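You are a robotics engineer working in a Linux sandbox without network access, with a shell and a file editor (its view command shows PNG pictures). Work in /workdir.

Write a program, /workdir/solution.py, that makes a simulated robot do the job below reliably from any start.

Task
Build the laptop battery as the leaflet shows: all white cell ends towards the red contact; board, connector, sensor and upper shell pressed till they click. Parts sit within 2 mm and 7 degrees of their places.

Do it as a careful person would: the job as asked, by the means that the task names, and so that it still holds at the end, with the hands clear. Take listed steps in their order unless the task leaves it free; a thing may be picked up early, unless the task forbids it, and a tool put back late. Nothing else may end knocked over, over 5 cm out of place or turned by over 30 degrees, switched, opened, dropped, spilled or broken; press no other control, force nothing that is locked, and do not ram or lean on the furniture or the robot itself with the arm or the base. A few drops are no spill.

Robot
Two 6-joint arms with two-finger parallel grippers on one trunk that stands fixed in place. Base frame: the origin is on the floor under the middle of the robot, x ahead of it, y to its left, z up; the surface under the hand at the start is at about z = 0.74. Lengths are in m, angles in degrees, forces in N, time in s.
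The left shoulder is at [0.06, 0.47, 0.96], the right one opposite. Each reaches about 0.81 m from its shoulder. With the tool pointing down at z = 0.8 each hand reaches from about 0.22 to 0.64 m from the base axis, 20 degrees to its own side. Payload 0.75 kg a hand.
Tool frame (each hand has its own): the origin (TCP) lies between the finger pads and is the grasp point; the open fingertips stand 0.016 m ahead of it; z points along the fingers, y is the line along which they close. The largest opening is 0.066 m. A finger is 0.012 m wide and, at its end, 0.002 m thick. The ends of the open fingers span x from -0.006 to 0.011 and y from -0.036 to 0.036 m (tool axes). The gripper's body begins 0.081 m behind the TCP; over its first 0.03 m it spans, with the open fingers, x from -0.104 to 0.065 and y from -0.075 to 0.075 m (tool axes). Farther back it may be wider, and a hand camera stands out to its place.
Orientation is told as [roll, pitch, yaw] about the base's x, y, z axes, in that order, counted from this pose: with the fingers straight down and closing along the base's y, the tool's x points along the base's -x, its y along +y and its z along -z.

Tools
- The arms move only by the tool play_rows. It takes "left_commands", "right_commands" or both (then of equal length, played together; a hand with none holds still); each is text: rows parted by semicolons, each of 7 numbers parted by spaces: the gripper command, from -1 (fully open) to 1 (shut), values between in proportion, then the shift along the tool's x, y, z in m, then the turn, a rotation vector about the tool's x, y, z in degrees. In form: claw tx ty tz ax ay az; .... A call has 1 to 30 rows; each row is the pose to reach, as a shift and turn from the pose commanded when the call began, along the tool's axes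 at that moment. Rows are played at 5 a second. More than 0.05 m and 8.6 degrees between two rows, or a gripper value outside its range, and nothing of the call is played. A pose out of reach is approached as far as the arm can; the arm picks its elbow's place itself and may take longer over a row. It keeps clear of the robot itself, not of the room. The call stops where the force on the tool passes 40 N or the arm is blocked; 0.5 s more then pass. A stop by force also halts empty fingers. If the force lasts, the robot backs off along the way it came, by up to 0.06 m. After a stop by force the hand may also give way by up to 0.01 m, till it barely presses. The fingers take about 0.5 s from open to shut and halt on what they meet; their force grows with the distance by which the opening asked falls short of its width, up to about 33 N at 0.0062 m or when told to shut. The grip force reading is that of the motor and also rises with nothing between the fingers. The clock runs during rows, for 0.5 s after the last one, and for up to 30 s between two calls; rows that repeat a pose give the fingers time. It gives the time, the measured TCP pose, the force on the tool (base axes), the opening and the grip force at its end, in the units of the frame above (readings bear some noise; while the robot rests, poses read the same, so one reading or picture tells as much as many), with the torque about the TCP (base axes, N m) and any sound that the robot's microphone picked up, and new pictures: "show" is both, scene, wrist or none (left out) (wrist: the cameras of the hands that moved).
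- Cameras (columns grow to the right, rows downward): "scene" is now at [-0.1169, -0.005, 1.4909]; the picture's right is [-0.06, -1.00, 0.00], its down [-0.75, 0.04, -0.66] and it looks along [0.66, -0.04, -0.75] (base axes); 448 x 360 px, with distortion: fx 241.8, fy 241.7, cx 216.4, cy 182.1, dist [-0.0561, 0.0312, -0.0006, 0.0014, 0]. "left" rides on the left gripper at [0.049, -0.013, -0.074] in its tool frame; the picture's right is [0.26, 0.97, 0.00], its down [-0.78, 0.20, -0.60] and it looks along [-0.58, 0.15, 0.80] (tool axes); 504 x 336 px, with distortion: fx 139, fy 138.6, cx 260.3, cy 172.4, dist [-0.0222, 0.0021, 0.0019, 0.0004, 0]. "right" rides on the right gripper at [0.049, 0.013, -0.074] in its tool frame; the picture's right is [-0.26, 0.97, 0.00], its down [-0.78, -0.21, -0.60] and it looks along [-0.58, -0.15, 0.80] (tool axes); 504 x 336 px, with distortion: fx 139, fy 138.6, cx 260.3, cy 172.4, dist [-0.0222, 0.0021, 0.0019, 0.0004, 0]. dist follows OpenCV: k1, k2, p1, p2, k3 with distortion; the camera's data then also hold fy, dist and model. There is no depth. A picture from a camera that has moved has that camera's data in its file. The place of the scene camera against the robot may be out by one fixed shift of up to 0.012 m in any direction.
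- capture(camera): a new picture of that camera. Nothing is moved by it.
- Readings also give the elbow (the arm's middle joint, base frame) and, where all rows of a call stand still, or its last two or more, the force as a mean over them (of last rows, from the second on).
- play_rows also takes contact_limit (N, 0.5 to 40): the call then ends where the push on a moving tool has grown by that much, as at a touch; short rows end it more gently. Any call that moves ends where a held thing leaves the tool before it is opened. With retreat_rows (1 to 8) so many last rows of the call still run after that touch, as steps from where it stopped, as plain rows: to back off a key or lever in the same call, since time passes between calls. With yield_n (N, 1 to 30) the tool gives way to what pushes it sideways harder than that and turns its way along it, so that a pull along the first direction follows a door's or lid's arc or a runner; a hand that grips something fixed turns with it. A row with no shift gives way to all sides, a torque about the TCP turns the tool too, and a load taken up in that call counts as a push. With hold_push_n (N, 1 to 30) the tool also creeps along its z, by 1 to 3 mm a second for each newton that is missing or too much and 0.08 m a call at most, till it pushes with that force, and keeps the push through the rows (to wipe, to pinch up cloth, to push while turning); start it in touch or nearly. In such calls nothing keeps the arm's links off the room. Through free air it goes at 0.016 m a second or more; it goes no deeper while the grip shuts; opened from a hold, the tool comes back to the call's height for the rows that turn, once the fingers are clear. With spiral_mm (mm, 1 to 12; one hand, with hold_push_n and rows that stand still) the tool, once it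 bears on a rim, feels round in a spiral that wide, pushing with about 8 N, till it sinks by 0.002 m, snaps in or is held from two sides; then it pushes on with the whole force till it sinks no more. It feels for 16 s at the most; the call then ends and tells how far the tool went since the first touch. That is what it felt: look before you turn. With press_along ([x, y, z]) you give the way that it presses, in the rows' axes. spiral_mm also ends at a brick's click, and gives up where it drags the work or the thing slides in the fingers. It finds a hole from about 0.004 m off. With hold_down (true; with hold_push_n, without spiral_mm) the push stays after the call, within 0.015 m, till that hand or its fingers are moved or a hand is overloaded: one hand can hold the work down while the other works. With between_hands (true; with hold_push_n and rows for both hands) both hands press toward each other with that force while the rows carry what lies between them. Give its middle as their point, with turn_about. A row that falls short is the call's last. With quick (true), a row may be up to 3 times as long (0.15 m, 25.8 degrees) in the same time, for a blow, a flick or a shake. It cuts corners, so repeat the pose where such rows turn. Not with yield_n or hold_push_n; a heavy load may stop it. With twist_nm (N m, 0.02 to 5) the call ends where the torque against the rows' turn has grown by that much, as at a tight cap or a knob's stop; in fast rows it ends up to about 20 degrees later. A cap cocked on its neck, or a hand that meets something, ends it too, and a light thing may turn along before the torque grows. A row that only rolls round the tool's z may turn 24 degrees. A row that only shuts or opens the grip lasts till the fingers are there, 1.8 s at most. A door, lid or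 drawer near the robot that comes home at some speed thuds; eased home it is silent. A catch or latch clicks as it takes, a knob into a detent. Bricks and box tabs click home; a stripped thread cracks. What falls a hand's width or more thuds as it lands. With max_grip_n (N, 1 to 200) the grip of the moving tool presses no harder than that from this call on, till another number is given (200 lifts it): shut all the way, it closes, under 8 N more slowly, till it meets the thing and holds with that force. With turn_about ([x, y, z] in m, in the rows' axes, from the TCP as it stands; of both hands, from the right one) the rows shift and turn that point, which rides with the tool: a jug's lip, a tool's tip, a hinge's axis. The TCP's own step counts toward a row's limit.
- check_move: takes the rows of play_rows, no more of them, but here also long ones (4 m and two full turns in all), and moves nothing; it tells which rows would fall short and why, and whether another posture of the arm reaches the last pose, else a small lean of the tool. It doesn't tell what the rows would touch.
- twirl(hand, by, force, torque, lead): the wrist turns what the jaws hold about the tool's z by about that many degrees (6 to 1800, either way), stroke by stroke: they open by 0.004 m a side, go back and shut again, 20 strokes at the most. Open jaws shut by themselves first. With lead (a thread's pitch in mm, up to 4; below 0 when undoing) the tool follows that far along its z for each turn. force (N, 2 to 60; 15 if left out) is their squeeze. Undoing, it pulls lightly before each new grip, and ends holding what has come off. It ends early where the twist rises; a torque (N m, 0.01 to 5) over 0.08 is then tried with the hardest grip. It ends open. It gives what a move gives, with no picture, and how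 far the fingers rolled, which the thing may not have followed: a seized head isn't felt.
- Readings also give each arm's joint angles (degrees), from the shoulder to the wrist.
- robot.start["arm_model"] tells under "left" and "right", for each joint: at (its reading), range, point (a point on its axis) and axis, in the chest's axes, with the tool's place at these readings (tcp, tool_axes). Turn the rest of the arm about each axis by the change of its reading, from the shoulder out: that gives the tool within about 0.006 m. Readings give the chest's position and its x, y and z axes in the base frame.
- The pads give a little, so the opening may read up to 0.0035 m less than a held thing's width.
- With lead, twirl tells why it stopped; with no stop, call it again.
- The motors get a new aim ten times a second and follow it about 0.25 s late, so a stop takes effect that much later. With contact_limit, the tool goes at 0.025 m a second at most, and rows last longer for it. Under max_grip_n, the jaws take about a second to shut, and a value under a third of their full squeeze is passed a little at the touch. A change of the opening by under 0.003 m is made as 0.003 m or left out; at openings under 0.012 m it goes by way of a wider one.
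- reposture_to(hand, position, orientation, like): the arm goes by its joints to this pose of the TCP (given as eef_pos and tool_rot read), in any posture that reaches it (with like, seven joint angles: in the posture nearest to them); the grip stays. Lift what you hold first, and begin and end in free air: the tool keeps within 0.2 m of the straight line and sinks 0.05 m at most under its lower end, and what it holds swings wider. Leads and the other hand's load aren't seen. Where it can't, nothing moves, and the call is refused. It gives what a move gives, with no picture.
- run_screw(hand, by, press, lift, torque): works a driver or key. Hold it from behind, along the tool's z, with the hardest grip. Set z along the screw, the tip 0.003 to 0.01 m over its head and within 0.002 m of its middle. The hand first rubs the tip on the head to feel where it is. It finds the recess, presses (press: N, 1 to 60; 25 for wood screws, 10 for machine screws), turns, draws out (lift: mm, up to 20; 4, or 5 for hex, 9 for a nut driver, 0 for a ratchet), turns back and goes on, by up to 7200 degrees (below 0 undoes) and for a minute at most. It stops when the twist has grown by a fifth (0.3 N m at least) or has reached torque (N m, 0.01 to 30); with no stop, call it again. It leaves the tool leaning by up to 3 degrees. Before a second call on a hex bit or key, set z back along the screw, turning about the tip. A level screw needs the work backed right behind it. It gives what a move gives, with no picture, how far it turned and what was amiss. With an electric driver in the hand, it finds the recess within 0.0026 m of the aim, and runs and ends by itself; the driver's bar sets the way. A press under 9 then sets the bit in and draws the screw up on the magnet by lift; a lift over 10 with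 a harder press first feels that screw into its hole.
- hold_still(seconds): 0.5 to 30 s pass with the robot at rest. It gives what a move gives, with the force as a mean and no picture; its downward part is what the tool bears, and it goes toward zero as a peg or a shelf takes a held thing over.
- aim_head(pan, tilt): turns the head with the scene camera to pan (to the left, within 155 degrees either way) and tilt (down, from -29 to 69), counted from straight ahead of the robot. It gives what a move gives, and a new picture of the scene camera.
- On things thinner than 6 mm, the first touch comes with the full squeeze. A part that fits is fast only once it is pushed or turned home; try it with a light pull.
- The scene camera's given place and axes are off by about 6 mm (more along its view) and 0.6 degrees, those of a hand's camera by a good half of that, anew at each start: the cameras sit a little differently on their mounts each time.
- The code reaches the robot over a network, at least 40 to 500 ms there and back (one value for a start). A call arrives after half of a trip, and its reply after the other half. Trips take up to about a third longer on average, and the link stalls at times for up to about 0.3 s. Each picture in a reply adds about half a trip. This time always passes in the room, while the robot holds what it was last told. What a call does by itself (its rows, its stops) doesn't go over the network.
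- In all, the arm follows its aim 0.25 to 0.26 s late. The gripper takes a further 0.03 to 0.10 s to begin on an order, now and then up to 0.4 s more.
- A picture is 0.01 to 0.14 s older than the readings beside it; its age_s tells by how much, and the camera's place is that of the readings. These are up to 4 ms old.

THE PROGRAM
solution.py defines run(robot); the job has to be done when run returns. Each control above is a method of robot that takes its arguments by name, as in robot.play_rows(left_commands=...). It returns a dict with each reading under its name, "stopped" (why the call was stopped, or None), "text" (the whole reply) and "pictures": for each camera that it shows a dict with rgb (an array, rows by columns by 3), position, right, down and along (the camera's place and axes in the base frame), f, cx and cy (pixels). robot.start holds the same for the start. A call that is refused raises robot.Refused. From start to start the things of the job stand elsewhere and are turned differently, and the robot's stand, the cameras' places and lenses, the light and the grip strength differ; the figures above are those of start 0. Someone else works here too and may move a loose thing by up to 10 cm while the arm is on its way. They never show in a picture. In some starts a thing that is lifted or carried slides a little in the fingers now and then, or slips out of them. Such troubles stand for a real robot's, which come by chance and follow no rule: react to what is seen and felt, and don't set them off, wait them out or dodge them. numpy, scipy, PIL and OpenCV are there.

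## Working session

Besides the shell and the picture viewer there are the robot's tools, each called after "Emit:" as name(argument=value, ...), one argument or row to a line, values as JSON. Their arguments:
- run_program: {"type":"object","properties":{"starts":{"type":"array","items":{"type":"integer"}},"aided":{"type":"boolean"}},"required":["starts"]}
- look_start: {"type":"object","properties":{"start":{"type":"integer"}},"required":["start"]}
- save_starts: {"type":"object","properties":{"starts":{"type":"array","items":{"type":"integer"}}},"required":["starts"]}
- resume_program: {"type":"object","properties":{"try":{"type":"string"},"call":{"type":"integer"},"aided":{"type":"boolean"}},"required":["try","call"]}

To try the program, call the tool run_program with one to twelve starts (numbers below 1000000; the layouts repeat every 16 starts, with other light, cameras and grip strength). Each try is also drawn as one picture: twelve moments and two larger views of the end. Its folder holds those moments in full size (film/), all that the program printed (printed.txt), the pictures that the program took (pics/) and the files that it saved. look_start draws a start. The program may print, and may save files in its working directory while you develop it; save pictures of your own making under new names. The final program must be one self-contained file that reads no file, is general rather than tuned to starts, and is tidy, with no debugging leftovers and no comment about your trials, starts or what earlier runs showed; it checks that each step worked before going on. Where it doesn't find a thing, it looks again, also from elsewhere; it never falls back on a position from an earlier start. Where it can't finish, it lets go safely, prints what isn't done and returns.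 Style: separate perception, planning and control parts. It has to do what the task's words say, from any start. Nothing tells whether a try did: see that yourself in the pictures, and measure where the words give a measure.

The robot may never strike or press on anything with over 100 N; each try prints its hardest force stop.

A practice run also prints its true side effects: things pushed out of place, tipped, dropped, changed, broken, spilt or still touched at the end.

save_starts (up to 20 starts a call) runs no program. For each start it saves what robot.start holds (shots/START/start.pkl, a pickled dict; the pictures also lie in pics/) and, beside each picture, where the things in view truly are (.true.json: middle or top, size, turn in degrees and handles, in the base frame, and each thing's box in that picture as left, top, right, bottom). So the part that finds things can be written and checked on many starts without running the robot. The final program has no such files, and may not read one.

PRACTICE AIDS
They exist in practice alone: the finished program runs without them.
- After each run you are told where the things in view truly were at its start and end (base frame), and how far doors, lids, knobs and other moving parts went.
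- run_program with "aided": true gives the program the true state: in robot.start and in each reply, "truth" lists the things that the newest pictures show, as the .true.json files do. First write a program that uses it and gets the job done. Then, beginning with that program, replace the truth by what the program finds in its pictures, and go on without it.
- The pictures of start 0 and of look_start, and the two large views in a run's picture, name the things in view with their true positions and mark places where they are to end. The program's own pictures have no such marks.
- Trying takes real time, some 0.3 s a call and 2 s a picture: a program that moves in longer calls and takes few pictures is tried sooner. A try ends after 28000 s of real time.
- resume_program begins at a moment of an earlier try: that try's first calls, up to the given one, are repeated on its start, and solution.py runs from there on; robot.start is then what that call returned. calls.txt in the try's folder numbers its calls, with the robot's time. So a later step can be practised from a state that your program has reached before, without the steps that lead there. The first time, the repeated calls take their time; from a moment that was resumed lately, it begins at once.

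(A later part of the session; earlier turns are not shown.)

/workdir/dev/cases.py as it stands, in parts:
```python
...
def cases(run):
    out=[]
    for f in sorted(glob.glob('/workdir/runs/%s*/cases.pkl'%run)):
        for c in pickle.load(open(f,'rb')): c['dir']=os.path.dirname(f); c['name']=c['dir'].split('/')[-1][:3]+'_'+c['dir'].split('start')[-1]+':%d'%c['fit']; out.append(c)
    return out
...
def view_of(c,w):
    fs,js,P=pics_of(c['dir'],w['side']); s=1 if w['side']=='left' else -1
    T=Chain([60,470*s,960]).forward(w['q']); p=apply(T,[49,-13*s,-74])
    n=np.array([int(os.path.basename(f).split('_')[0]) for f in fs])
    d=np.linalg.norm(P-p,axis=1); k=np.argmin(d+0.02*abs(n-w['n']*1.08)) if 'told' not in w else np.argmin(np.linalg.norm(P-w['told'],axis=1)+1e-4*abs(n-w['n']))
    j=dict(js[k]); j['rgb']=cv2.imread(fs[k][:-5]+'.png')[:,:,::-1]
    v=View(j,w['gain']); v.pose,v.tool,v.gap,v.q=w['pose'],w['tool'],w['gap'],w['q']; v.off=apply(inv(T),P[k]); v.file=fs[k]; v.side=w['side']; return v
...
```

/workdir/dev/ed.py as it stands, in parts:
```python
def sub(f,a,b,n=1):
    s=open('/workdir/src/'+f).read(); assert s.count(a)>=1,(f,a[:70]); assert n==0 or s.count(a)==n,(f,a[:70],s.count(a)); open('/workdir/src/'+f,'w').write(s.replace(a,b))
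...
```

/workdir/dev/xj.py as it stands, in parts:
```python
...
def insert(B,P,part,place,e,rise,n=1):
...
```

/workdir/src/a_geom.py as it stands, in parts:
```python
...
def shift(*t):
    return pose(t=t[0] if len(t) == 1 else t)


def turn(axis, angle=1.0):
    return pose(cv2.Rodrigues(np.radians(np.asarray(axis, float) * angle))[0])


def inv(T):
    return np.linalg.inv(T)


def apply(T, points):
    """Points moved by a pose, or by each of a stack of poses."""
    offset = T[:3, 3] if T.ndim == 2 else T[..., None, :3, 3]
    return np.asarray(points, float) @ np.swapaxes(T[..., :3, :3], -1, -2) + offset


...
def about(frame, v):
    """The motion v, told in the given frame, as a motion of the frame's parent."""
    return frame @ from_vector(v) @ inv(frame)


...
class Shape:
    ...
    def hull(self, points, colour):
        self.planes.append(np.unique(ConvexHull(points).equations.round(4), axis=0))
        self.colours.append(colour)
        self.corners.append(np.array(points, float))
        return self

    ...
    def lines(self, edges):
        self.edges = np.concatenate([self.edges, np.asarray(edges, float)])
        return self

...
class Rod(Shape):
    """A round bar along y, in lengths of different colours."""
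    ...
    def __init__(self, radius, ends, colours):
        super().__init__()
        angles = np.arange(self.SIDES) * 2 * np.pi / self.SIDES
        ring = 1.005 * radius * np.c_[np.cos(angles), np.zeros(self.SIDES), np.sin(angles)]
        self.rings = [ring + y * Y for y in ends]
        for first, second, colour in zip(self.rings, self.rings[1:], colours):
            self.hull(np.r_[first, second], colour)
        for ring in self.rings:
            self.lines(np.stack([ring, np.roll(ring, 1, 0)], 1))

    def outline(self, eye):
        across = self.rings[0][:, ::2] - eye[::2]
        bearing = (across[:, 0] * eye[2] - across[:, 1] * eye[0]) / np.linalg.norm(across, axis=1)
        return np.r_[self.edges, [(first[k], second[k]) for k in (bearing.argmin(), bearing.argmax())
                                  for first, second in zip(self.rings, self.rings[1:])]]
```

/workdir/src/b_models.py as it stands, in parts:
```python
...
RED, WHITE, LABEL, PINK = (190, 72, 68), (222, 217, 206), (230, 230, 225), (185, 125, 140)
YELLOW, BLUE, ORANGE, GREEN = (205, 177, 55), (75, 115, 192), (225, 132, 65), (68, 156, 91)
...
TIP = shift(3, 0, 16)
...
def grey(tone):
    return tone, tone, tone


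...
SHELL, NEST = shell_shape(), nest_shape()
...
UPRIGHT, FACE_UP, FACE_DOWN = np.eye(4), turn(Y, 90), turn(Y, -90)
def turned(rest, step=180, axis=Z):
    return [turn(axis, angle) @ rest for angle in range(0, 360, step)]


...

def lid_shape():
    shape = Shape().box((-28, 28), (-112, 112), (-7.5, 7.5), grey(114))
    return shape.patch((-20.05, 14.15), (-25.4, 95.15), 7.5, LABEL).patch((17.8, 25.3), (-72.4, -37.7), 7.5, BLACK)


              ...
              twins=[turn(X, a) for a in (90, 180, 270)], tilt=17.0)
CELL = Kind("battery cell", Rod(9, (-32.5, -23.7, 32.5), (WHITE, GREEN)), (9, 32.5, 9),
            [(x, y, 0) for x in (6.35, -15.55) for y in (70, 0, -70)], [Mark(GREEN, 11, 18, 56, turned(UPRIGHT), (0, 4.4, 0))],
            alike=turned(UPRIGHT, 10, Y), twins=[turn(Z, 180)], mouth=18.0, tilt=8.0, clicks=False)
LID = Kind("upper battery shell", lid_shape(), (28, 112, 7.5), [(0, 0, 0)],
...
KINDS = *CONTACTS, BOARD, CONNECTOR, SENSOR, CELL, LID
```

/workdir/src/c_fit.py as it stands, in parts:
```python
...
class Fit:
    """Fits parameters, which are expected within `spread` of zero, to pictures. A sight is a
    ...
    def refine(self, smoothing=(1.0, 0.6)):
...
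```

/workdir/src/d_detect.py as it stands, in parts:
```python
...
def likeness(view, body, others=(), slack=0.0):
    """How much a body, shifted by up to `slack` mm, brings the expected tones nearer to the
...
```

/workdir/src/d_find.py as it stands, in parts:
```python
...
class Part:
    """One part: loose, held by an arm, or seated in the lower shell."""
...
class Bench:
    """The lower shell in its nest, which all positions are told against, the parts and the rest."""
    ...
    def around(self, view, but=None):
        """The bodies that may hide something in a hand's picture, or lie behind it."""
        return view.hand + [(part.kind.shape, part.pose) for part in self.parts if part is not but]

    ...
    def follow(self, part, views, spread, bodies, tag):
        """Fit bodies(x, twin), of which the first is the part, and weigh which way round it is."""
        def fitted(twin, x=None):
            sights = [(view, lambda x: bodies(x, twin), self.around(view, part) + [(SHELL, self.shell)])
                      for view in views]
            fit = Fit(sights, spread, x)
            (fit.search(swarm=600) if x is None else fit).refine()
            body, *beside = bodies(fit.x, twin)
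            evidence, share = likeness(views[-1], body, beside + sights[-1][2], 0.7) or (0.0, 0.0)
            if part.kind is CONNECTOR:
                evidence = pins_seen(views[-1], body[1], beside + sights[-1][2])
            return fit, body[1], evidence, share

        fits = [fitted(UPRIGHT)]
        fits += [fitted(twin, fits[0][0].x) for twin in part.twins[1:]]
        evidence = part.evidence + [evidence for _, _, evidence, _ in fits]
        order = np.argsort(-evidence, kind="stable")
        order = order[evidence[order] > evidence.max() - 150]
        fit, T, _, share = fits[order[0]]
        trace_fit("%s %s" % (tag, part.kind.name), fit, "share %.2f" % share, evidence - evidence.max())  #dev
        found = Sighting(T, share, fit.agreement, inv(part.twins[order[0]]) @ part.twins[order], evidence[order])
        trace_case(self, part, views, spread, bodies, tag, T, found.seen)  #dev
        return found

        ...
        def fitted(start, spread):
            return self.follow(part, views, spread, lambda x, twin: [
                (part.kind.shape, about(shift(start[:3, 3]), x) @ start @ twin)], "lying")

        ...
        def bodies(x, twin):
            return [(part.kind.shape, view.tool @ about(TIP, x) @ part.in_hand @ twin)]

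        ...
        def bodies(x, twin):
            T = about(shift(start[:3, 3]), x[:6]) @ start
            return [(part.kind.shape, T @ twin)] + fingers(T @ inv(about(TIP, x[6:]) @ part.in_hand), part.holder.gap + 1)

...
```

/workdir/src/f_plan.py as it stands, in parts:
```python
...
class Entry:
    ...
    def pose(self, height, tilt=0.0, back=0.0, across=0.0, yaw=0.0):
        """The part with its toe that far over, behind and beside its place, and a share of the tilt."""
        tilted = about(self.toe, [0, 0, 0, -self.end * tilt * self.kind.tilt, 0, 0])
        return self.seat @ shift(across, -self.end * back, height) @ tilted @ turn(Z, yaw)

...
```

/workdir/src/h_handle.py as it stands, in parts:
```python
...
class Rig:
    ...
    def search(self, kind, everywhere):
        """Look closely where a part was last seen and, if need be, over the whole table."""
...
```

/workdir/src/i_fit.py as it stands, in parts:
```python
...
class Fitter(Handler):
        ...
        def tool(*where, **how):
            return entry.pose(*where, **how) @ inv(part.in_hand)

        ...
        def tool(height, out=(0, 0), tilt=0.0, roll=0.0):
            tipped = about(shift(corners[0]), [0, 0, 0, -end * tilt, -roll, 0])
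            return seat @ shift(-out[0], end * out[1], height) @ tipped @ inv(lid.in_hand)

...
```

View /workdir/v/a.png

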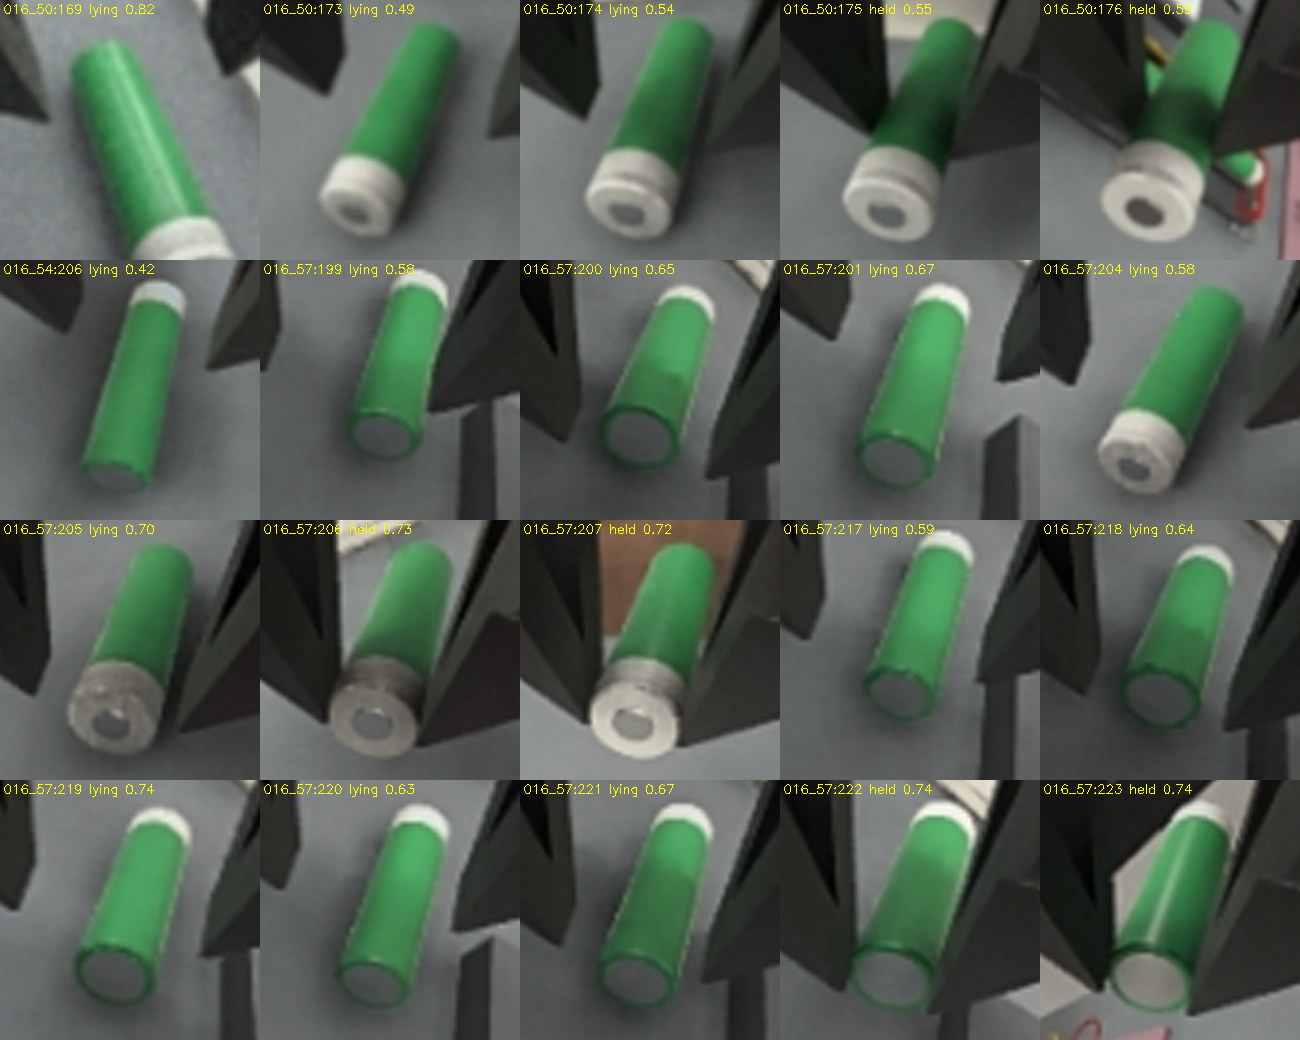

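```bash
cd /workdir; python3 - <<'E'
import sys; sys.path.insert(0,'dev')
from ed import *
sub('a_geom','''        for ring in self.rings:
            self.lines(np.stack([ring, np.roll(ring, 1, 0)], 1))

    def outline''','''        for ring in self.rings:
            self.lines(np.stack([ring, np.roll(ring, 1, 0)], 1))

    def disc(self, end, share, colour):
        """A round mark on an end face, as a share of its width."""
        ring = self.rings[end] * (share, 1, share)
        return self.hull(np.r_[ring - 0.01 * Y, ring + 0.01 * Y], colour).lines(np.stack([ring, np.roll(ring, 1, 0)], 1))

    def outline''')
sub('b_models','''def lid_shape():''','''def cell_shape():
    return Rod(9, (-32.5, -23.7, 32.5), (WHITE, GREEN)).disc(0, 0.39, grey(160)).disc(-1, 0.84, grey(160))


def lid_shape():''')
sub('b_models','''Rod(9, (-32.5, -23.7, 32.5), (WHITE, GREEN)), (9, 32.5, 9),''','''cell_shape(), (9, 32.5, 9),''')
sub('b_models','''alike=turned(UPRIGHT, 10, Y), twins=[turn(Z, 180)], mouth=18.0''','''alike=turned(UPRIGHT, 10, Y), twins=[shift(0, 8.8, 0) @ turn(Z, 180)], mouth=18.0''')
sub('d_find','''        fits += [fitted(twin, fits[0][0].x) for twin in part.twins[1:]]
''','''        fits += [fitted(twin, None if part.kind is CELL else fits[0][0].x) for twin in part.twins[1:]]
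''')
sub('d_find','''        order = order[evidence[order] > evidence.max() - 150]
''','''        order = order[evidence[order] > evidence.max() - 600]
''')
E
cat dev/ed.py | head -20; cat > dev/cell2.py <<'E'
from cases import *
from multiprocessing import Pool
C=[c for c in cases('016') if KINDS[c['kind']] is CELL and c['tag']!='offered' and c['true']]
def one(i):
    c=C[i]; V=[view_of(c,w) for w in c['views']]; B=Bench(); B.shell=c['shell']
    B.parts=[Part(KINDS[k],T) for k,T in c['others']]; out=[]
    tw=apply(turn(Z,c['true']['yaw']+90),Y)
    for tw0 in CELL.twins:
        p=Part(CELL,c['start']@tw0); s=c['start']@tw0
        if c['tag']=='lying': bodies=lambda x,twin:[(CELL.shape,about(shift(s[:3,3]),x)@s@twin)]
        else: bodies=lambda x,twin:[(CELL.shape,V[-1].tool@about(TIP,x)@inv(V[-1].tool)@s@twin)]
        f=B.follow(p,V,c['spread'],bodies,'')
        ok=f.pose[:3,1]@tw>0; m=f.evidence[0]-f.evidence[1] if len(f.evidence)>1 else 600
        out.append('%s %4.0f agr %.2f sh %.2f err %.1f'%('ok ' if ok else 'BAD',m,f.agreement,f.share,np.linalg.norm(f.pose[:3,3]-c['true']['at'])))
    ins=(np.abs(apply(inv(B.shell),c['start'][:3,3])[:2])<(36,125)).all()
    return '%s %s %s old err %.1f | %s'%(c['name'],c['tag'],'IN' if ins else '  ',np.linalg.norm(c['T'][:3,3]-c['true']['at']),' | '.join(out))
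with Pool(os.cpu_count()) as P: print('\n'.join(P.map(one,range(len(C)))))
E
nproc; time dev/py dev/cell2.py
```

```text
def sub(f,a,b,n=1):
    s=open('/workdir/src/'+f).read(); assert s.count(a)>=1,(f,a[:70]); assert n==0 or s.count(a)==n,(f,a[:70],s.count(a)); open('/workdir/src/'+f,'w').write(s.replace(a,b))
def span(f,a,b,new):
    "replace from the start of a up to (not including) b; b=None: to the end"
    s=open('/workdir/src/'+f).read(); i=s.index(a); j=len(s) if b is None else s.index(b,i+1); open('/workdir/src/'+f,'w').write(s[:i]+new+s[j:])
2
016_50:125 lying    old err 0.8 | ok   600 agr 0.46 sh 0.89 err 0.8 | BAD  600 agr 0.35 sh 0.81 err 14.5
016_50:126 lying    old err 0.8 | ok   600 agr 0.44 sh 0.85 err 0.8 | ok   600 agr 0.30 sh 0.76 err 5.2
016_50:127 held    old err 0.6 | ok   600 agr 0.38 sh 0.68 err 0.6 | ok   600 agr 0.23 sh 0.59 err 3.3
016_50:129 held IN old err 1.2 | ok   600 agr 0.31 sh 0.63 err 1.2 | ok   149 agr 0.22 sh 0.55 err 3.9
016_50:131 held IN old err 0.7 | ok   600 agr 0.29 sh 0.62 err 0.7 | ok   600 agr 0.29 sh 0.62 err 0.7
016_50:133 lying IN old err 1.3 | ok   600 agr 0.31 sh 0.63 err 1.3 | ok   600 agr 0.32 sh 0.63 err 1.2
016_50:134 lying    old err 2.1 | ok   600 agr 0.35 sh 0.77 err 2.1 | BAD  134 agr 0.23 sh 0.67 err 9.9
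016_50:135 lying    old err 1.9 | ok   600 agr 0.31 sh 0.74 err 1.9 | ok   600 agr 0.31 sh 0.73 err 1.9
016_50:136 held    old err 2.1 | ok   600 agr 0.42 sh 0.72 err 2.1 | ok   600 agr 0.42 sh 0.72 err 2.2
016_50:138 held IN old err 1.1 | ok   600 agr 0.25 sh 0.79 err 1.1 | ok   600 agr 0.23 sh 0.80 err 2.6
016_50:140 held IN old err 1.4 | ok   600 agr 0.29 sh 0.79 err 1.4 | ok   600 agr 0.30 sh 0.79 err 1.4
016_50:142 lying IN old err 1.7 | ok   600 agr 0.27 sh 0.84 err 1.7 | ok   600 agr 0.30 sh 0.87 err 1.7
016_50:144 lying IN old err 1.3 | ok   600 agr 0.33 sh 0.80 err 1.3 | ok   600 agr 0.32 sh 0.80 err 1.3
016_50:146 lying IN old err 1.5 | ok   600 agr 0.37 sh 0.79 err 1.5 | ok   600 agr 0.37 sh 0.79 err 1.2
016_50:148 lying IN old err 1.2 | ok   600 agr 0.38 sh 0.76 err 1.2 | ok   600 agr 0.37 sh 0.76 err 1.2
016_50:150 lying IN old err 0.9 | ok   600 agr 0.39 sh 0.77 err 0.9 | ok   600 agr 0.38 sh 0.77 err 0.9
016_50:151 lying    old err 0.6 | ok   600 agr 0.35 sh 0.76 err 0.6 | BAD  149 agr 0.27 sh 0.29 err 17.7
016_50:152 lying    old err 0.5 | ok   600 agr 0.35 sh 0.75 err 0.5 | ok   600 agr 0.35 sh 0.75 err 0.6
016_50:153 held    old err 0.7 | ok   600 agr 0.33 sh 0.67 err 0.7 | ok   600 agr 0.33 sh 0.66 err 0.7
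016_50:155 held IN old err 0.9 | ok   600 agr 0.25 sh 0.52 err 0.9 | ok    93 agr 0.19 sh 0.41 err 4.0
016_50:157 held IN old err 0.9 | ok   600 agr 0.26 sh 0.59 err 0.9 | ok   600 agr 0.26 sh 0.59 err 0.9
016_50:159 lying IN old err 0.5 | ok   600 agr 0.33 sh 0.58 err 0.5 | ok   600 agr 0.33 sh 0.58 err 0.5
016_50:160 lying    old err 1.4 | ok   600 agr 0.46 sh 0.85 err 1.4 | BAD  600 agr 0.35 sh 0.81 err 13.6
016_50:161 lying    old err 1.5 | ok   600 agr 0.45 sh 0.73 err 1.5 | BAD  600 agr 0.34 sh 0.71 err 13.1
016_50:162 held    old err 1.1 | ok   600 agr 0.36 sh 0.44 err 1.1 | BAD  600 agr 0.18 sh 0.45 err 6.4
016_50:164 held IN old err 1.1 | ok   600 agr 0.30 sh 0.54 err 1.1 | ok   600 agr 0.30 sh 0.54 err 1.2
016_50:166 held IN old err 1.5 | ok   600 agr 0.29 sh 0.48 err 1.5 | ok   600 agr 0.29 sh 0.48 err 1.5
016_50:168 lying IN old err 1.5 | ok   600 agr 0.30 sh 0.72 err 1.5 | ok   600 agr 0.29 sh 0.72 err 1.6
016_50:169 lying    old err 11.7 | BAD  600 agr 0.29 sh 0.58 err 11.7 | ok   600 agr 0.41 sh 0.67 err 1.7
016_50:170 lying    old err 8.7 | BAD  600 agr 0.31 sh 0.87 err 8.7 | ok   600 agr 0.45 sh 0.91 err 3.2
016_50:171 lying    old err 10.0 | BAD  600 agr 0.34 sh 0.87 err 10.0 | ok   600 agr 0.44 sh 0.89 err 3.4
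016_50:172 lying    old err 20.5 | BAD  600 agr 0.17 sh 0.31 err 20.5 | ok    13 agr 0.20 sh 0.21 err 19.3
016_50:173 lying    old err 2.0 | ok   600 agr 0.37 sh 0.83 err 2.0 | BAD  600 agr 0.33 sh 0.77 err 12.9
016_50:174 lying    old err 2.1 | ok   600 agr 0.31 sh 0.69 err 2.1 | ok   600 agr 0.30 sh 0.70 err 1.8
016_50:175 held    old err 2.3 | ok   600 agr 0.28 sh 0.66 err 2.3 | ok   600 agr 0.23 sh 0.61 err 1.4
016_50:176 held    old err 0.9 | ok   600 agr 0.28 sh 0.66 err 0.9 | ok   600 agr 0.27 sh 0.65 err 0.8
016_50:179 held    old err 0.7 | ok   600 agr 0.38 sh 0.78 err 0.7 | ok   600 agr 0.24 sh 0.75 err 3.2
016_50:181 held IN old err 0.9 | ok   600 agr 0.35 sh 0.34 err 0.9 | ok   600 agr 0.34 sh 0.34 err 0.9
016_50:183 held IN old err 1.4 | ok   600 agr 0.31 sh 0.40 err 1.4 | ok   600 agr 0.30 sh 0.40 err 1.4
016_50:185 lying IN old err 1.2 | ok   600 agr 0.32 sh 0.68 err 1.2 | ok   600 agr 0.32 sh 0.67 err 1.9
016_54:147 lying    old err 3.7 | ok   600 agr 0.37 sh 0.92 err 3.7 | BAD   99 agr 0.23 sh 0.74 err 9.0
016_54:148 lying    old err 3.2 | ok   600 agr 0.31 sh 0.76 err 3.2 | ok    83 agr 0.22 sh 0.62 err 4.3
016_54:149 held    old err 1.0 | ok   600 agr 0.36 sh 0.65 err 1.0 | BAD   42 agr 0.25 sh 0.59 err 8.0
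016_54:151 held IN old err 5.4 | ok   600 agr 0.31 sh 0.77 err 5.4 | ok   600 agr 0.32 sh 0.73 err 2.3
016_54:153 held IN old err 6.3 | ok   600 agr 0.30 sh 0.73 err 6.3 | ok   600 agr 0.29 sh 0.69 err 2.6
016_54:155 held IN old err 6.1 | ok   600 agr 0.23 sh 0.69 err 6.1 | ok   600 agr 0.23 sh 0.69 err 6.1
016_54:157 held IN old err 6.5 | ok   600 agr 0.19 sh 0.75 err 6.5 | ok   600 agr 0.20 sh 0.75 err 6.6
016_54:159 held IN old err 6.6 | ok   600 agr 0.22 sh 0.72 err 6.6 | ok   600 agr 0.23 sh 0.72 err 6.6
016_54:161 held IN old err 6.5 | ok   600 agr 0.18 sh 0.70 err 6.5 | ok   600 agr 0.18 sh 0.70 err 6.6
016_54:163 held IN old err 6.2 | ok   600 agr 0.26 sh 0.74 err 6.2 | ok   600 agr 0.26 sh 0.74 err 6.3
016_54:165 held IN old err 6.2 | ok   600 agr 0.24 sh 0.73 err 6.2 | ok   600 agr 0.26 sh 0.73 err 6.2
016_54:167 held IN old err 5.9 | ok   600 agr 0.25 sh 0.73 err 5.9 | ok   600 agr 0.25 sh 0.73 err 6.0
016_54:169 lying IN old err 1.0 | ok   600 agr 0.30 sh 0.73 err 1.0 | ok   600 agr 0.26 sh 0.73 err 1.4
016_54:170 lying    old err 1.0 | ok   600 agr 0.28 sh 0.94 err 1.0 | BAD  600 agr 0.19 sh 0.79 err 15.3
016_54:171 lying    old err 1.3 | ok   600 agr 0.26 sh 0.90 err 1.3 | ok   600 agr 0.25 sh 0.89 err 1.4
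016_54:172 held    old err 0.8 | ok   600 agr 0.26 sh 0.76 err 0.8 | ok   600 agr 0.19 sh 0.75 err 1.2
016_54:174 held IN old err 1.6 | ok   600 agr 0.32 sh 0.54 err 1.6 | ok   600 agr 0.34 sh 0.54 err 1.8
016_54:176 held IN old err 1.4 | ok   600 agr 0.28 sh 0.52 err 1.4 | ok   600 agr 0.28 sh 0.52 err 1.3
016_54:178 lying IN old err 0.7 | ok   600 agr 0.31 sh 0.60 err 0.7 | ok   600 agr 0.32 sh 0.60 err 0.9
016_54:179 lying    old err 1.1 | ok   600 agr 0.44 sh 0.96 err 1.1 | BAD  600 agr 0.34 sh 0.90 err 14.9
016_54:180 lying    old err 1.1 | ok   600 agr 0.34 sh 0.89 err 1.1 | ok   600 agr 0.33 sh 0.89 err 1.4
016_54:181 held    old err 0.4 | ok   600 agr 0.33 sh 0.76 err 0.4 | ok   600 agr 0.31 sh 0.75 err 1.0
016_54:183 held IN old err 1.3 | ok   600 agr 0.33 sh 0.44 err 1.3 | ok   600 agr 0.34 sh 0.44 err 1.4
016_54:185 held IN old err 1.6 | ok   600 agr 0.35 sh 0.43 err 1.6 | ok   600 agr 0.34 sh 0.43 err 1.6
016_54:187 lying IN old err 1.4 | ok   600 agr 0.27 sh 0.48 err 1.4 | ok   600 agr 0.26 sh 0.48 err 1.8
016_54:188 lying    old err 1.7 | ok   600 agr 0.38 sh 0.83 err 1.7 | BAD  122 agr 0.24 sh 0.67 err 9.3
016_54:189 lying    old err 1.5 | ok   600 agr 0.36 sh 0.72 err 1.5 | BAD   16 agr 0.24 sh 0.58 err 8.5
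016_54:190 held    old err 1.4 | ok   600 agr 0.26 sh 0.55 err 1.4 | ok   600 agr 0.25 sh 0.55 err 1.3
016_54:192 held IN old err 2.4 | ok   600 agr 0.31 sh 0.72 err 2.4 | ok   600 agr 0.30 sh 0.71 err 2.3
016_54:194 held IN old err 2.0 | ok   600 agr 0.23 sh 0.69 err 2.0 | ok   600 agr 0.24 sh 0.69 err 2.0
016_54:196 lying IN old err 2.3 | ok   600 agr 0.28 sh 0.83 err 2.3 | ok   600 agr 0.22 sh 0.82 err 2.1
016_54:197 lying    old err 4.9 | ok   600 agr 0.35 sh 0.85 err 4.9 | BAD  600 agr 0.20 sh 0.78 err 8.8
016_54:198 lying    old err 2.1 | ok   600 agr 0.32 sh 0.67 err 2.1 | BAD   26 agr 0.18 sh 0.59 err 8.2
016_54:199 held    old err 1.2 | ok   600 agr 0.31 sh 0.57 err 1.2 | ok   600 agr 0.32 sh 0.57 err 1.2
016_54:201 held IN old err 1.7 | ok   600 agr 0.39 sh 0.73 err 1.7 | BAD  126 agr 0.25 sh 0.68 err 5.7
016_54:203 held IN old err 2.3 | ok   600 agr 0.26 sh 0.71 err 2.3 | ok   600 agr 0.25 sh 0.71 err 2.3
016_54:205 lying IN old err 1.3 | ok   600 agr 0.25 sh 0.78 err 1.3 | ok   600 agr 0.27 sh 0.78 err 1.4
016_54:206 lying    old err 4.1 | ok   600 agr 0.26 sh 0.80 err 4.1 | BAD  600 agr 0.12 sh 0.57 err 15.4
016_54:207 lying    old err 3.5 | ok   600 agr 0.27 sh 0.68 err 3.5 | BAD   56 agr 0.12 sh 0.59 err 10.1
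016_54:208 held    old err 2.3 | ok   600 agr 0.32 sh 0.47 err 2.3 | BAD  600 agr 0.22 sh 0.47 err 9.8
016_54:210 held IN old err 4.1 | ok   600 agr 0.22 sh 0.67 err 4.1 | ok   600 agr 0.17 sh 0.69 err 1.3
016_54:212 held IN old err 3.7 | ok   147 agr 0.21 sh 0.62 err 3.7 | ok   139 agr 0.20 sh 0.61 err 3.7
016_54:214 lying IN old err 1.2 | ok   600 agr 0.18 sh 0.77 err 1.2 | ok   600 agr 0.16 sh 0.77 err 1.2
016_57:163 lying    old err 0.7 | ok   600 agr 0.45 sh 0.91 err 0.7 | BAD  600 agr 0.33 sh 0.80 err 13.0
016_57:164 lying    old err 1.2 | ok   600 agr 0.43 sh 0.88 err 1.2 | ok   600 agr 0.43 sh 0.88 err 1.3
016_57:165 held    old err 1.7 | ok   600 agr 0.27 sh 0.72 err 1.7 | ok   600 agr 0.27 sh 0.71 err 1.7
016_57:167 held IN old err 1.0 | ok   600 agr 0.29 sh 0.49 err 1.0 | ok   600 agr 0.30 sh 0.49 err 1.0
016_57:169 held IN old err 0.7 | ok   600 agr 0.29 sh 0.47 err 0.7 | ok   600 agr 0.29 sh 0.47 err 0.7
016_57:171 lying IN old err 0.8 | ok   600 agr 0.32 sh 0.61 err 0.8 | ok   600 agr 0.32 sh 0.62 err 0.6
016_57:172 lying    old err 2.0 | ok   600 agr 0.43 sh 0.78 err 2.0 | BAD  600 agr 0.29 sh 0.65 err 11.7
016_57:173 lying    old err 2.3 | ok   600 agr 0.40 sh 0.56 err 2.3 | ok   600 agr 0.40 sh 0.56 err 2.4
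016_57:174 held    old err 1.2 | ok   600 agr 0.31 sh 0.39 err 1.2 | ok   600 agr 0.31 sh 0.37 err 1.2
016_57:176 held IN old err 0.8 | ok   600 agr 0.35 sh 0.52 err 0.8 | ok   600 agr 0.35 sh 0.52 err 0.8
016_57:178 held IN old err 1.4 | ok   600 agr 0.35 sh 0.48 err 1.4 | ok   600 agr 0.35 sh 0.48 err 1.5
016_57:180 lying IN old err 1.1 | ok   600 agr 0.32 sh 0.58 err 1.1 | ok   600 agr 0.30 sh 0.58 err 1.4
016_57:181 lying    old err 1.5 | ok   600 agr 0.48 sh 0.89 err 1.5 | BAD  600 agr 0.35 sh 0.85 err 14.1
016_57:182 lying    old err 1.4 | ok   600 agr 0.45 sh 0.79 err 1.4 | BAD  600 agr 0.31 sh 0.79 err 12.4
016_57:183 held    old err 0.9 | ok   600 agr 0.31 sh 0.48 err 0.9 | ok   600 agr 0.31 sh 0.48 err 0.8
016_57:185 held IN old err 1.8 | ok   600 agr 0.32 sh 0.62 err 1.8 | ok   600 agr 0.24 sh 0.55 err 4.0
016_57:187 held IN old err 1.3 | ok   600 agr 0.23 sh 0.60 err 1.3 | ok   600 agr 0.23 sh 0.60 err 1.3
016_57:189 lying IN old err 0.6 | ok   600 agr 0.34 sh 0.60 err 0.6 | ok   600 agr 0.33 sh 0.60 err 0.9
016_57:190 lying    old err 1.0 | ok   600 agr 0.35 sh 0.93 err 1.0 | BAD  600 agr 0.27 sh 0.80 err 15.2
016_57:191 lying    old err 0.6 | ok   600 agr 0.33 sh 0.80 err 0.6 | ok   600 agr 0.33 sh 0.80 err 0.6
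016_57:192 held    old err 0.9 | ok   600 agr 0.34 sh 0.74 err 0.9 | ok   600 agr 0.28 sh 0.68 err 3.8
016_57:194 held IN old err 0.7 | ok   600 agr 0.34 sh 0.60 err 0.7 | ok   600 agr 0.34 sh 0.60 err 0.6
016_57:196 held IN old err 0.2 | ok   600 agr 0.29 sh 0.58 err 0.2 | ok   600 agr 0.28 sh 0.58 err 0.2
016_57:198 lying IN old err 0.9 | ok   600 agr 0.35 sh 0.64 err 0.9 | ok   600 agr 0.34 sh 0.64 err 1.0
016_57:199 lying    old err 8.2 | BAD   22 agr 0.16 sh 0.55 err 8.2 | ok    80 agr 0.30 sh 0.64 err 7.0
016_57:200 lying    old err 7.6 | ok    31 agr 0.25 sh 0.19 err 7.6 | ok   119 agr 0.31 sh 0.44 err 5.5
016_57:201 lying    old err 5.5 | ok    94 agr 0.35 sh 0.63 err 5.5 | BAD   64 agr 0.26 sh 0.57 err 8.3
016_57:202 lying    old err 1.7 | ok   600 agr 0.49 sh 0.91 err 1.7 | BAD  600 agr 0.37 sh 0.82 err 9.7
016_57:203 lying    old err 2.0 | ok   600 agr 0.47 sh 0.86 err 2.0 | BAD    4 agr 0.35 sh 0.74 err 8.9
016_57:204 lying    old err 2.0 | ok   600 agr 0.36 sh 0.83 err 2.0 | BAD  600 agr 0.28 sh 0.78 err 14.2
016_57:205 lying    old err 1.3 | ok   600 agr 0.29 sh 0.54 err 1.3 | ok   600 agr 0.29 sh 0.53 err 1.3
016_57:206 held    old err 3.1 | ok   600 agr 0.26 sh 0.40 err 3.1 | ok   146 agr 0.27 sh 0.38 err 3.2
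016_57:207 held    old err 3.1 | ok   600 agr 0.32 sh 0.79 err 3.1 | ok   600 agr 0.32 sh 0.79 err 3.1
016_57:210 held    old err 1.2 | ok   600 agr 0.31 sh 0.59 err 1.2 | ok   600 agr 0.30 sh 0.59 err 1.2
016_57:212 held IN old err 1.0 | ok   600 agr 0.35 sh 0.49 err 1.0 | ok   600 agr 0.35 sh 0.46 err 0.9
016_57:214 held IN old err 0.7 | ok   600 agr 0.32 sh 0.40 err 0.7 | ok   600 agr 0.33 sh 0.40 err 0.6
016_57:216 lying IN old err 0.6 | ok   600 agr 0.30 sh 0.69 err 0.6 | ok   600 agr 0.26 sh 0.69 err 0.6
016_57:217 lying    old err 8.4 | BAD   26 agr 0.26 sh 0.57 err 8.4 | ok    75 agr 0.37 sh 0.66 err 6.4
016_57:218 lying    old err 6.9 | ok    48 agr 0.27 sh 0.20 err 6.9 | ok   134 agr 0.34 sh 0.43 err 5.3
016_57:219 lying    old err 6.4 | ok    62 agr 0.38 sh 0.56 err 6.4 | BAD   42 agr 0.24 sh 0.50 err 8.7
016_57:220 lying    old err 6.3 | ok    83 agr 0.35 sh 0.69 err 6.3 | ok   105 agr 0.34 sh 0.64 err 9.7
016_57:221 lying    old err 6.5 | ok   600 agr 0.32 sh 0.51 err 6.5 | ok    15 agr 0.27 sh 0.33 err 9.5
016_57:222 held    old err 5.7 | ok    75 agr 0.33 sh 0.37 err 5.7 | ok    75 agr 0.33 sh 0.37 err 5.7
016_57:223 held    old err 4.2 | BAD  107 agr 0.19 sh 0.55 err 5.0 | BAD  116 agr 0.17 sh 0.56 err 4.9
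016_57:226 held    old err 0.6 | ok   600 agr 0.42 sh 0.77 err 0.6 | ok   600 agr 0.42 sh 0.76 err 0.6
016_57:228 held IN old err 0.6 | ok   600 agr 0.37 sh 0.42 err 0.6 | ok   600 agr 0.37 sh 0.40 err 0.6
016_57:230 held IN old err 0.9 | ok   600 agr 0.26 sh 0.48 err 0.9 | ok   600 agr 0.26 sh 0.48 err 0.8
016_57:232 lying IN old err 1.7 | ok   600 agr 0.26 sh 0.70 err 1.7 | ok   600 agr 0.25 sh 0.70 err 1.7Traceback (most recent call last):
  File "<stdin>", line 3, in <module>
  File "/workdir/dev/ed.py", line 2, in sub
    s=open('/workdir/src/'+f).read(); assert s.count(a)>=1,(f,a[:70]); assert n==0 or s.count(a)==n,(f,a[:70],s.count(a)); open('/workdir/src/'+f,'w').write(s.replace(a,b))
      ~~~~^^^^^^^^^^^^^^^^^^^
FileNotFoundError: [Errno 2] No such file or directory: '/workdir/src/a_geom'

real	0m54.500s
user	1m37.436s
sys	0m0.637s
```

```bash
cd /workdir; python3 - <<'E'
import sys; sys.path.insert(0,'dev')
from ed import *
sub('a_geom.py','''        for ring in self.rings:
            self.lines(np.stack([ring, np.roll(ring, 1, 0)], 1))

    def outline''','''        for ring in self.rings:
            self.lines(np.stack([ring, np.roll(ring, 1, 0)], 1))

    def disc(self, end, share, colour):
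        """A round mark on an end face, as a share of its width."""
        ring = self.rings[end] * (share, 1, share)
        return self.hull(np.r_[ring - 0.01 * Y, ring + 0.01 * Y], colour).lines(np.stack([ring, np.roll(ring, 1, 0)], 1))

    def outline''')
sub('b_models.py','''def lid_shape():''','''def cell_shape():
    return Rod(9, (-32.5, -23.7, 32.5), (WHITE, GREEN)).disc(0, 0.39, grey(160)).disc(-1, 0.84, grey(160))


def lid_shape():''')
sub('b_models.py','''Rod(9, (-32.5, -23.7, 32.5), (WHITE, GREEN)), (9, 32.5, 9),''','''cell_shape(), (9, 32.5, 9),''')
sub('b_models.py','''alike=turned(UPRIGHT, 10, Y), twins=[turn(Z, 180)], mouth=18.0''','''alike=turned(UPRIGHT, 10, Y), twins=[shift(0, 8.8, 0) @ turn(Z, 180)], mouth=18.0''')
sub('d_find.py','''        fits += [fitted(twin, fits[0][0].x) for twin in part.twins[1:]]
''','''        fits += [fitted(twin, None if part.kind is CELL else fits[0][0].x) for twin in part.twins[1:]]
''')
sub('d_find.py','''        order = order[evidence[order] > evidence.max() - 150]
''','''        order = order[evidence[order] > evidence.max() - (600 if part.kind is CELL else 150)]
''')
E
cat > dev/cell2.py <<'E'
from cases import *
from multiprocessing import Pool
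C=[c for c in cases(sys.argv[1] if len(sys.argv)>1 else '016') if KINDS[c['kind']] is CELL and c['tag']!='offered' and c['true']]
C=[c for c in C if not (np.abs(apply(inv(c['shell']),c['start'][:3,3])[:2])<(36,125)).all()]
def one(i):
    c=C[i]; V=[view_of(c,w) for w in c['views']]; B=Bench(); B.shell=c['shell']
    B.parts=[Part(KINDS[k],T) for k,T in c['others']]; out=[]
    tw=apply(turn(Z,c['true']['yaw']+90),Y); flag=False; errs=[]
    for tw0 in CELL.twins:
        p=Part(CELL,c['start']@tw0); s=c['start']@tw0
        if c['tag']=='lying': bodies=lambda x,twin:[(CELL.shape,about(shift(s[:3,3]),x)@s@twin)]
        else: bodies=lambda x,twin:[(CELL.shape,V[-1].tool@about(TIP,x)@inv(V[-1].tool)@s@twin)]
        f=B.follow(p,V,c['spread'],bodies,'')
        ok=f.pose[:3,1]@tw>0; m=f.evidence[0]-f.evidence[1] if len(f.evidence)>1 else 600; e=np.linalg.norm(f.pose[:3,3]-c['true']['at'])
        out.append('%s %4.0f agr %.2f sh %.2f err %.1f'%('ok ' if ok else 'BAD',m,f.agreement,f.share,e)); flag|=(not ok) or m<60 or e>3.5; errs.append((e,m))
    return flag,'%s %s old err %.1f | %s'%(c['name'],c['tag'],np.linalg.norm(c['T'][:3,3]-c['true']['at']),' | '.join(out)),errs
with Pool(2) as P: R=P.map(one,range(len(C)))
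print('\n'.join(r[1] for r in R if r[0])); print(len(R),'median err,margin',np.median([r[2] for r in R],0).ravel())
E
time dev/py dev/cell2.py
```

```text
016_50:135 lying old err 1.9 | ok    25 agr 0.28 sh 0.73 err 1.5 | ok    44 agr 0.28 sh 0.74 err 1.5
016_50:152 lying old err 0.5 | ok    31 agr 0.34 sh 0.75 err 0.7 | ok    36 agr 0.34 sh 0.75 err 0.7
016_50:153 held old err 0.7 | BAD   17 agr 0.12 sh 0.64 err 9.6 | BAD   17 agr 0.12 sh 0.64 err 9.6
016_50:160 lying old err 1.4 | ok    39 agr 0.42 sh 0.85 err 1.3 | ok    39 agr 0.42 sh 0.85 err 1.3
016_50:161 lying old err 1.5 | BAD    0 agr 0.25 sh 0.74 err 12.9 | ok    11 agr 0.42 sh 0.73 err 1.3
016_50:162 held old err 1.1 | BAD  493 agr 0.17 sh 0.60 err 11.4 | BAD  493 agr 0.17 sh 0.60 err 11.4
016_50:170 lying old err 8.7 | ok    33 agr 0.46 sh 0.91 err 3.8 | ok    36 agr 0.44 sh 0.90 err 2.7
016_50:171 lying old err 10.0 | BAD   79 agr 0.34 sh 0.87 err 10.0 | BAD   94 agr 0.33 sh 0.87 err 9.9
016_50:172 lying old err 20.5 | ok    18 agr 0.18 sh 0.33 err 22.0 | ok   305 agr 0.28 sh 0.65 err 27.7
016_50:174 lying old err 2.1 | ok    33 agr 0.34 sh 0.69 err 1.8 | ok    34 agr 0.34 sh 0.69 err 1.8
016_50:175 held old err 2.3 | BAD   91 agr 0.14 sh 0.66 err 11.1 | BAD   91 agr 0.14 sh 0.66 err 11.1
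016_54:190 held old err 1.4 | ok    10 agr 0.24 sh 0.60 err 1.7 | ok    10 agr 0.24 sh 0.60 err 1.7
016_54:197 lying old err 4.9 | ok    55 agr 0.29 sh 0.87 err 2.8 | ok    38 agr 0.30 sh 0.87 err 3.0
016_54:199 held old err 1.2 | BAD   22 agr 0.23 sh 0.60 err 8.4 | BAD   22 agr 0.23 sh 0.60 err 8.4
016_54:208 held old err 2.3 | ok    31 agr 0.28 sh 0.57 err 2.0 | ok    31 agr 0.28 sh 0.57 err 2.0
016_57:165 held old err 1.7 | ok    54 agr 0.28 sh 0.72 err 1.6 | ok    54 agr 0.28 sh 0.72 err 1.6
016_57:173 lying old err 2.3 | BAD    6 agr 0.19 sh 0.61 err 8.9 | BAD   26 agr 0.19 sh 0.63 err 9.4
016_57:174 held old err 1.2 | BAD  176 agr 0.15 sh 0.46 err 10.3 | BAD  176 agr 0.15 sh 0.46 err 10.3
016_57:182 lying old err 1.4 | ok    13 agr 0.43 sh 0.79 err 1.4 | ok    13 agr 0.43 sh 0.79 err 1.4
016_57:183 held old err 0.9 | BAD  341 agr 0.19 sh 0.62 err 10.6 | BAD  341 agr 0.19 sh 0.62 err 10.6
016_57:199 lying old err 8.2 | ok   102 agr 0.27 sh 0.88 err 3.4 | ok   102 agr 0.27 sh 0.88 err 3.6
016_57:205 lying old err 1.3 | BAD   45 agr 0.15 sh 0.61 err 9.5 | BAD   62 agr 0.13 sh 0.65 err 10.4
016_57:206 held old err 3.1 | BAD  132 agr 0.20 sh 0.69 err 12.1 | BAD  132 agr 0.20 sh 0.69 err 12.1
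016_57:210 held old err 1.2 | BAD  158 agr 0.14 sh 0.60 err 10.1 | BAD  158 agr 0.14 sh 0.60 err 10.1
016_57:222 held old err 5.7 | ok   181 agr 0.28 sh 0.71 err 4.5 | ok   181 agr 0.28 sh 0.71 err 4.5
016_57:223 held old err 4.2 | BAD    3 agr 0.21 sh 0.68 err 14.7 | BAD    3 agr 0.21 sh 0.68 err 14.7
016_57:226 held old err 0.6 | ok    21 agr 0.41 sh 0.76 err 0.6 | ok    21 agr 0.41 sh 0.76 err 0.6
69 median err,margin [  1.72 103.14   1.67 108.64]
real	0m36.738s
user	1m7.840s
sys	0m0.513s
```

```bash
cd /workdir; cat > dev/cell3.py <<'E'
from cases import *
from multiprocessing import Pool
C=[c for c in cases(sys.argv[1] if len(sys.argv)>1 else '016') if KINDS[c['kind']] is CELL and c['tag']!='offered' and c['true']]
def one(i):
    c=C[i]; V=[view_of(c,w) for w in c['views']]; B=Bench(); B.shell=c['shell']
    B.parts=[Part(KINDS[k],T) for k,T in c['others']]; out=[]
    tw=apply(turn(Z,c['true']['yaw']+90),Y); s=c['start']
    if s[:3,1]@tw<0: s=s@CELL.twins[1]
    if c['tag']=='lying': bodies=lambda x,twin:[(CELL.shape,about(shift(s[:3,3]),x)@s@twin)]
    else: bodies=lambda x,twin:[(CELL.shape,V[-1].tool@about(TIP,x)@inv(V[-1].tool)@s@twin)]
    r=[]
    for twin in CELL.twins:
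        sights=[(v,lambda x:bodies(x,twin),B.around(v)+[(SHELL,B.shell)]) for v in V]
        f=Fit(sights,c['spread']).search(swarm=600).refine(); b=bodies(f.x,twin)[0]
        e,sh=likeness(V[-1],b,sights[-1][2],0.7) or (0,0)
        r+=[f.agreement,f.length,e,sh,np.linalg.norm(b[1][:3,3]-c['true']['at'])]
    ins=(np.abs(apply(inv(B.shell),c['start'][:3,3])[:2])<(36,125)).all()
    return c['name'],c['tag'],ins,np.array(r)
with Pool(2) as P: R=P.map(one,range(len(C)))
R.sort(key=lambda r:r[3][0]-r[3][5])
for n,t,ins,r in R[:30]: print(n,t,'IN' if ins else '','dagr %.2f'%(r[0]-r[5]),'dlike %.0f dshare %.2f'%(r[2]-r[7],r[3]-r[8]),r.round(2))
d=np.array([r[3][0]-r[3][5] for r in R]); ins=np.array([r[2] for r in R]); print(np.percentile(d[~ins],[0,10,25,50,75]),np.percentile(d[ins],[0,10,25,50,75]))
E
time dev/py dev/cell3.py
```

```text
016_50:136 held  dagr -0.01 dlike 127 dshare 0.08 [   0.34  363.   1210.59    0.72    1.89    0.35  289.   1083.85    0.65    8.94]
016_54:161 held IN dagr 0.00 dlike 271 dshare 0.15 [   0.1   351.   1223.27    0.64    6.55    0.1   342.    952.39    0.49    4.76]
016_50:142 lying IN dagr 0.01 dlike 20 dshare 0.01 [  0.28 261.   975.34   0.87   1.68   0.27 191.   955.65   0.87   9.81]
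016_54:201 held IN dagr 0.01 dlike 91 dshare 0.08 [   0.27  321.   1007.71    0.77    1.47    0.26  295.    916.9     0.7     6.19]
016_54:157 held IN dagr 0.01 dlike 219 dshare 0.13 [   0.11  338.   1269.77    0.7     6.47    0.1   339.   1050.36    0.57    4.41]
016_54:159 held IN dagr 0.02 dlike 220 dshare 0.13 [   0.15  352.   1215.67    0.65    6.84    0.13  340.    995.69    0.52    4.45]
016_54:165 held IN dagr 0.02 dlike 252 dshare 0.15 [   0.16  341.   1190.46    0.66    6.22    0.14  339.    938.64    0.51    5.48]
016_54:205 lying IN dagr 0.02 dlike -1 dshare -0.01 [  0.32 202.   723.53   0.78   1.43   0.3  150.   724.56   0.79   8.62]
016_54:167 held IN dagr 0.03 dlike 222 dshare 0.13 [   0.15  343.   1209.63    0.66    6.17    0.13  341.    988.08    0.53    5.04]
016_57:223 held  dagr 0.03 dlike -3 dshare 0.05 [  0.24 245.   394.61   0.74   3.24   0.21 249.   397.82   0.68  14.69]
016_50:140 held IN dagr 0.04 dlike 16 dshare -0.02 [   0.23  371.   1846.39    0.79    1.33    0.19  297.   1830.65    0.81    9.28]
016_54:196 lying IN dagr 0.04 dlike 100 dshare 0.11 [  0.29 252.   832.92   0.82   2.25   0.25 178.   733.32   0.71   8.81]
016_50:138 held IN dagr 0.05 dlike 108 dshare 0.04 [   0.2   362.   1887.05    0.81    1.84    0.15  289.   1779.52    0.77    8.18]
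016_57:206 held  dagr 0.05 dlike -132 dshare -0.33 [  0.25 254.   111.98   0.36   2.48   0.2  271.   244.1    0.69  12.09]
016_54:194 held IN dagr 0.05 dlike 107 dshare 0.08 [   0.24  336.   1196.45    0.77    1.6     0.18  327.   1089.49    0.69    8.58]
016_57:222 held  dagr 0.05 dlike 181 dshare 0.42 [  0.28 247.   294.87   0.71   4.45   0.22 248.   113.99   0.29  15.1 ]
016_50:144 lying IN dagr 0.06 dlike 25 dshare 0.04 [  0.33 211.   869.41   0.8    1.32   0.27 167.   844.38   0.76  10.52]
016_54:163 held IN dagr 0.06 dlike 225 dshare 0.14 [   0.16  344.   1192.32    0.67    6.48    0.11  342.    967.76    0.54    5.15]
016_54:199 held  dagr 0.06 dlike -22 dshare 0.03 [  0.29 315.   728.73   0.63   1.82   0.23 304.   750.88   0.6    8.44]
016_50:134 lying  dagr 0.06 dlike 75 dshare 0.11 [  0.29 294.   537.6    0.77   1.54   0.23 226.   462.17   0.66  10.17]
016_54:190 held  dagr 0.07 dlike 10 dshare 0.10 [  0.24 348.   753.31   0.6    1.66   0.17 346.   742.82   0.49   7.7 ]
016_54:155 held IN dagr 0.07 dlike 315 dshare 0.17 [   0.14  334.   1306.75    0.66    5.83    0.07  338.    991.74    0.5     5.11]
016_54:210 held IN dagr 0.07 dlike 344 dshare 0.25 [   0.21  315.   1032.25    0.74    1.25    0.14  315.    688.12    0.49    6.14]
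016_54:203 held IN dagr 0.07 dlike 81 dshare 0.04 [   0.22  308.   1073.91    0.76    2.46    0.15  309.    993.19    0.72   10.61]
016_54:212 held IN dagr 0.07 dlike 157 dshare 0.16 [   0.2   320.   1031.2     0.74    2.17    0.13  331.    874.64    0.59   12.92]
016_50:168 lying IN dagr 0.07 dlike 31 dshare 0.08 [  0.27 238.   643.52   0.71   1.58   0.2  295.   612.92   0.64  11.58]
016_50:146 lying IN dagr 0.08 dlike 21 dshare 0.01 [  0.37 182.   760.75   0.79   1.13   0.3  194.   739.74   0.78   8.93]
016_50:172 lying  dagr 0.08 dlike 305 dshare 0.33 [  0.28 191.   471.9    0.65  27.65   0.2  290.   166.85   0.32  20.55]
016_54:189 lying  dagr 0.08 dlike 134 dshare 0.19 [  0.3  625.   644.1    0.75   1.31   0.22 561.   510.35   0.56   9.41]
016_50:135 lying  dagr 0.08 dlike 25 dshare 0.13 [  0.28 640.   806.02   0.73   1.49   0.2  507.   780.71   0.6    9.76]
[-0.01  0.07  0.09  0.15  0.18] [0.   0.02 0.07 0.16 0.2 ]
real	0m39.946s
user	1m15.533s
sys	0m0.485s
```

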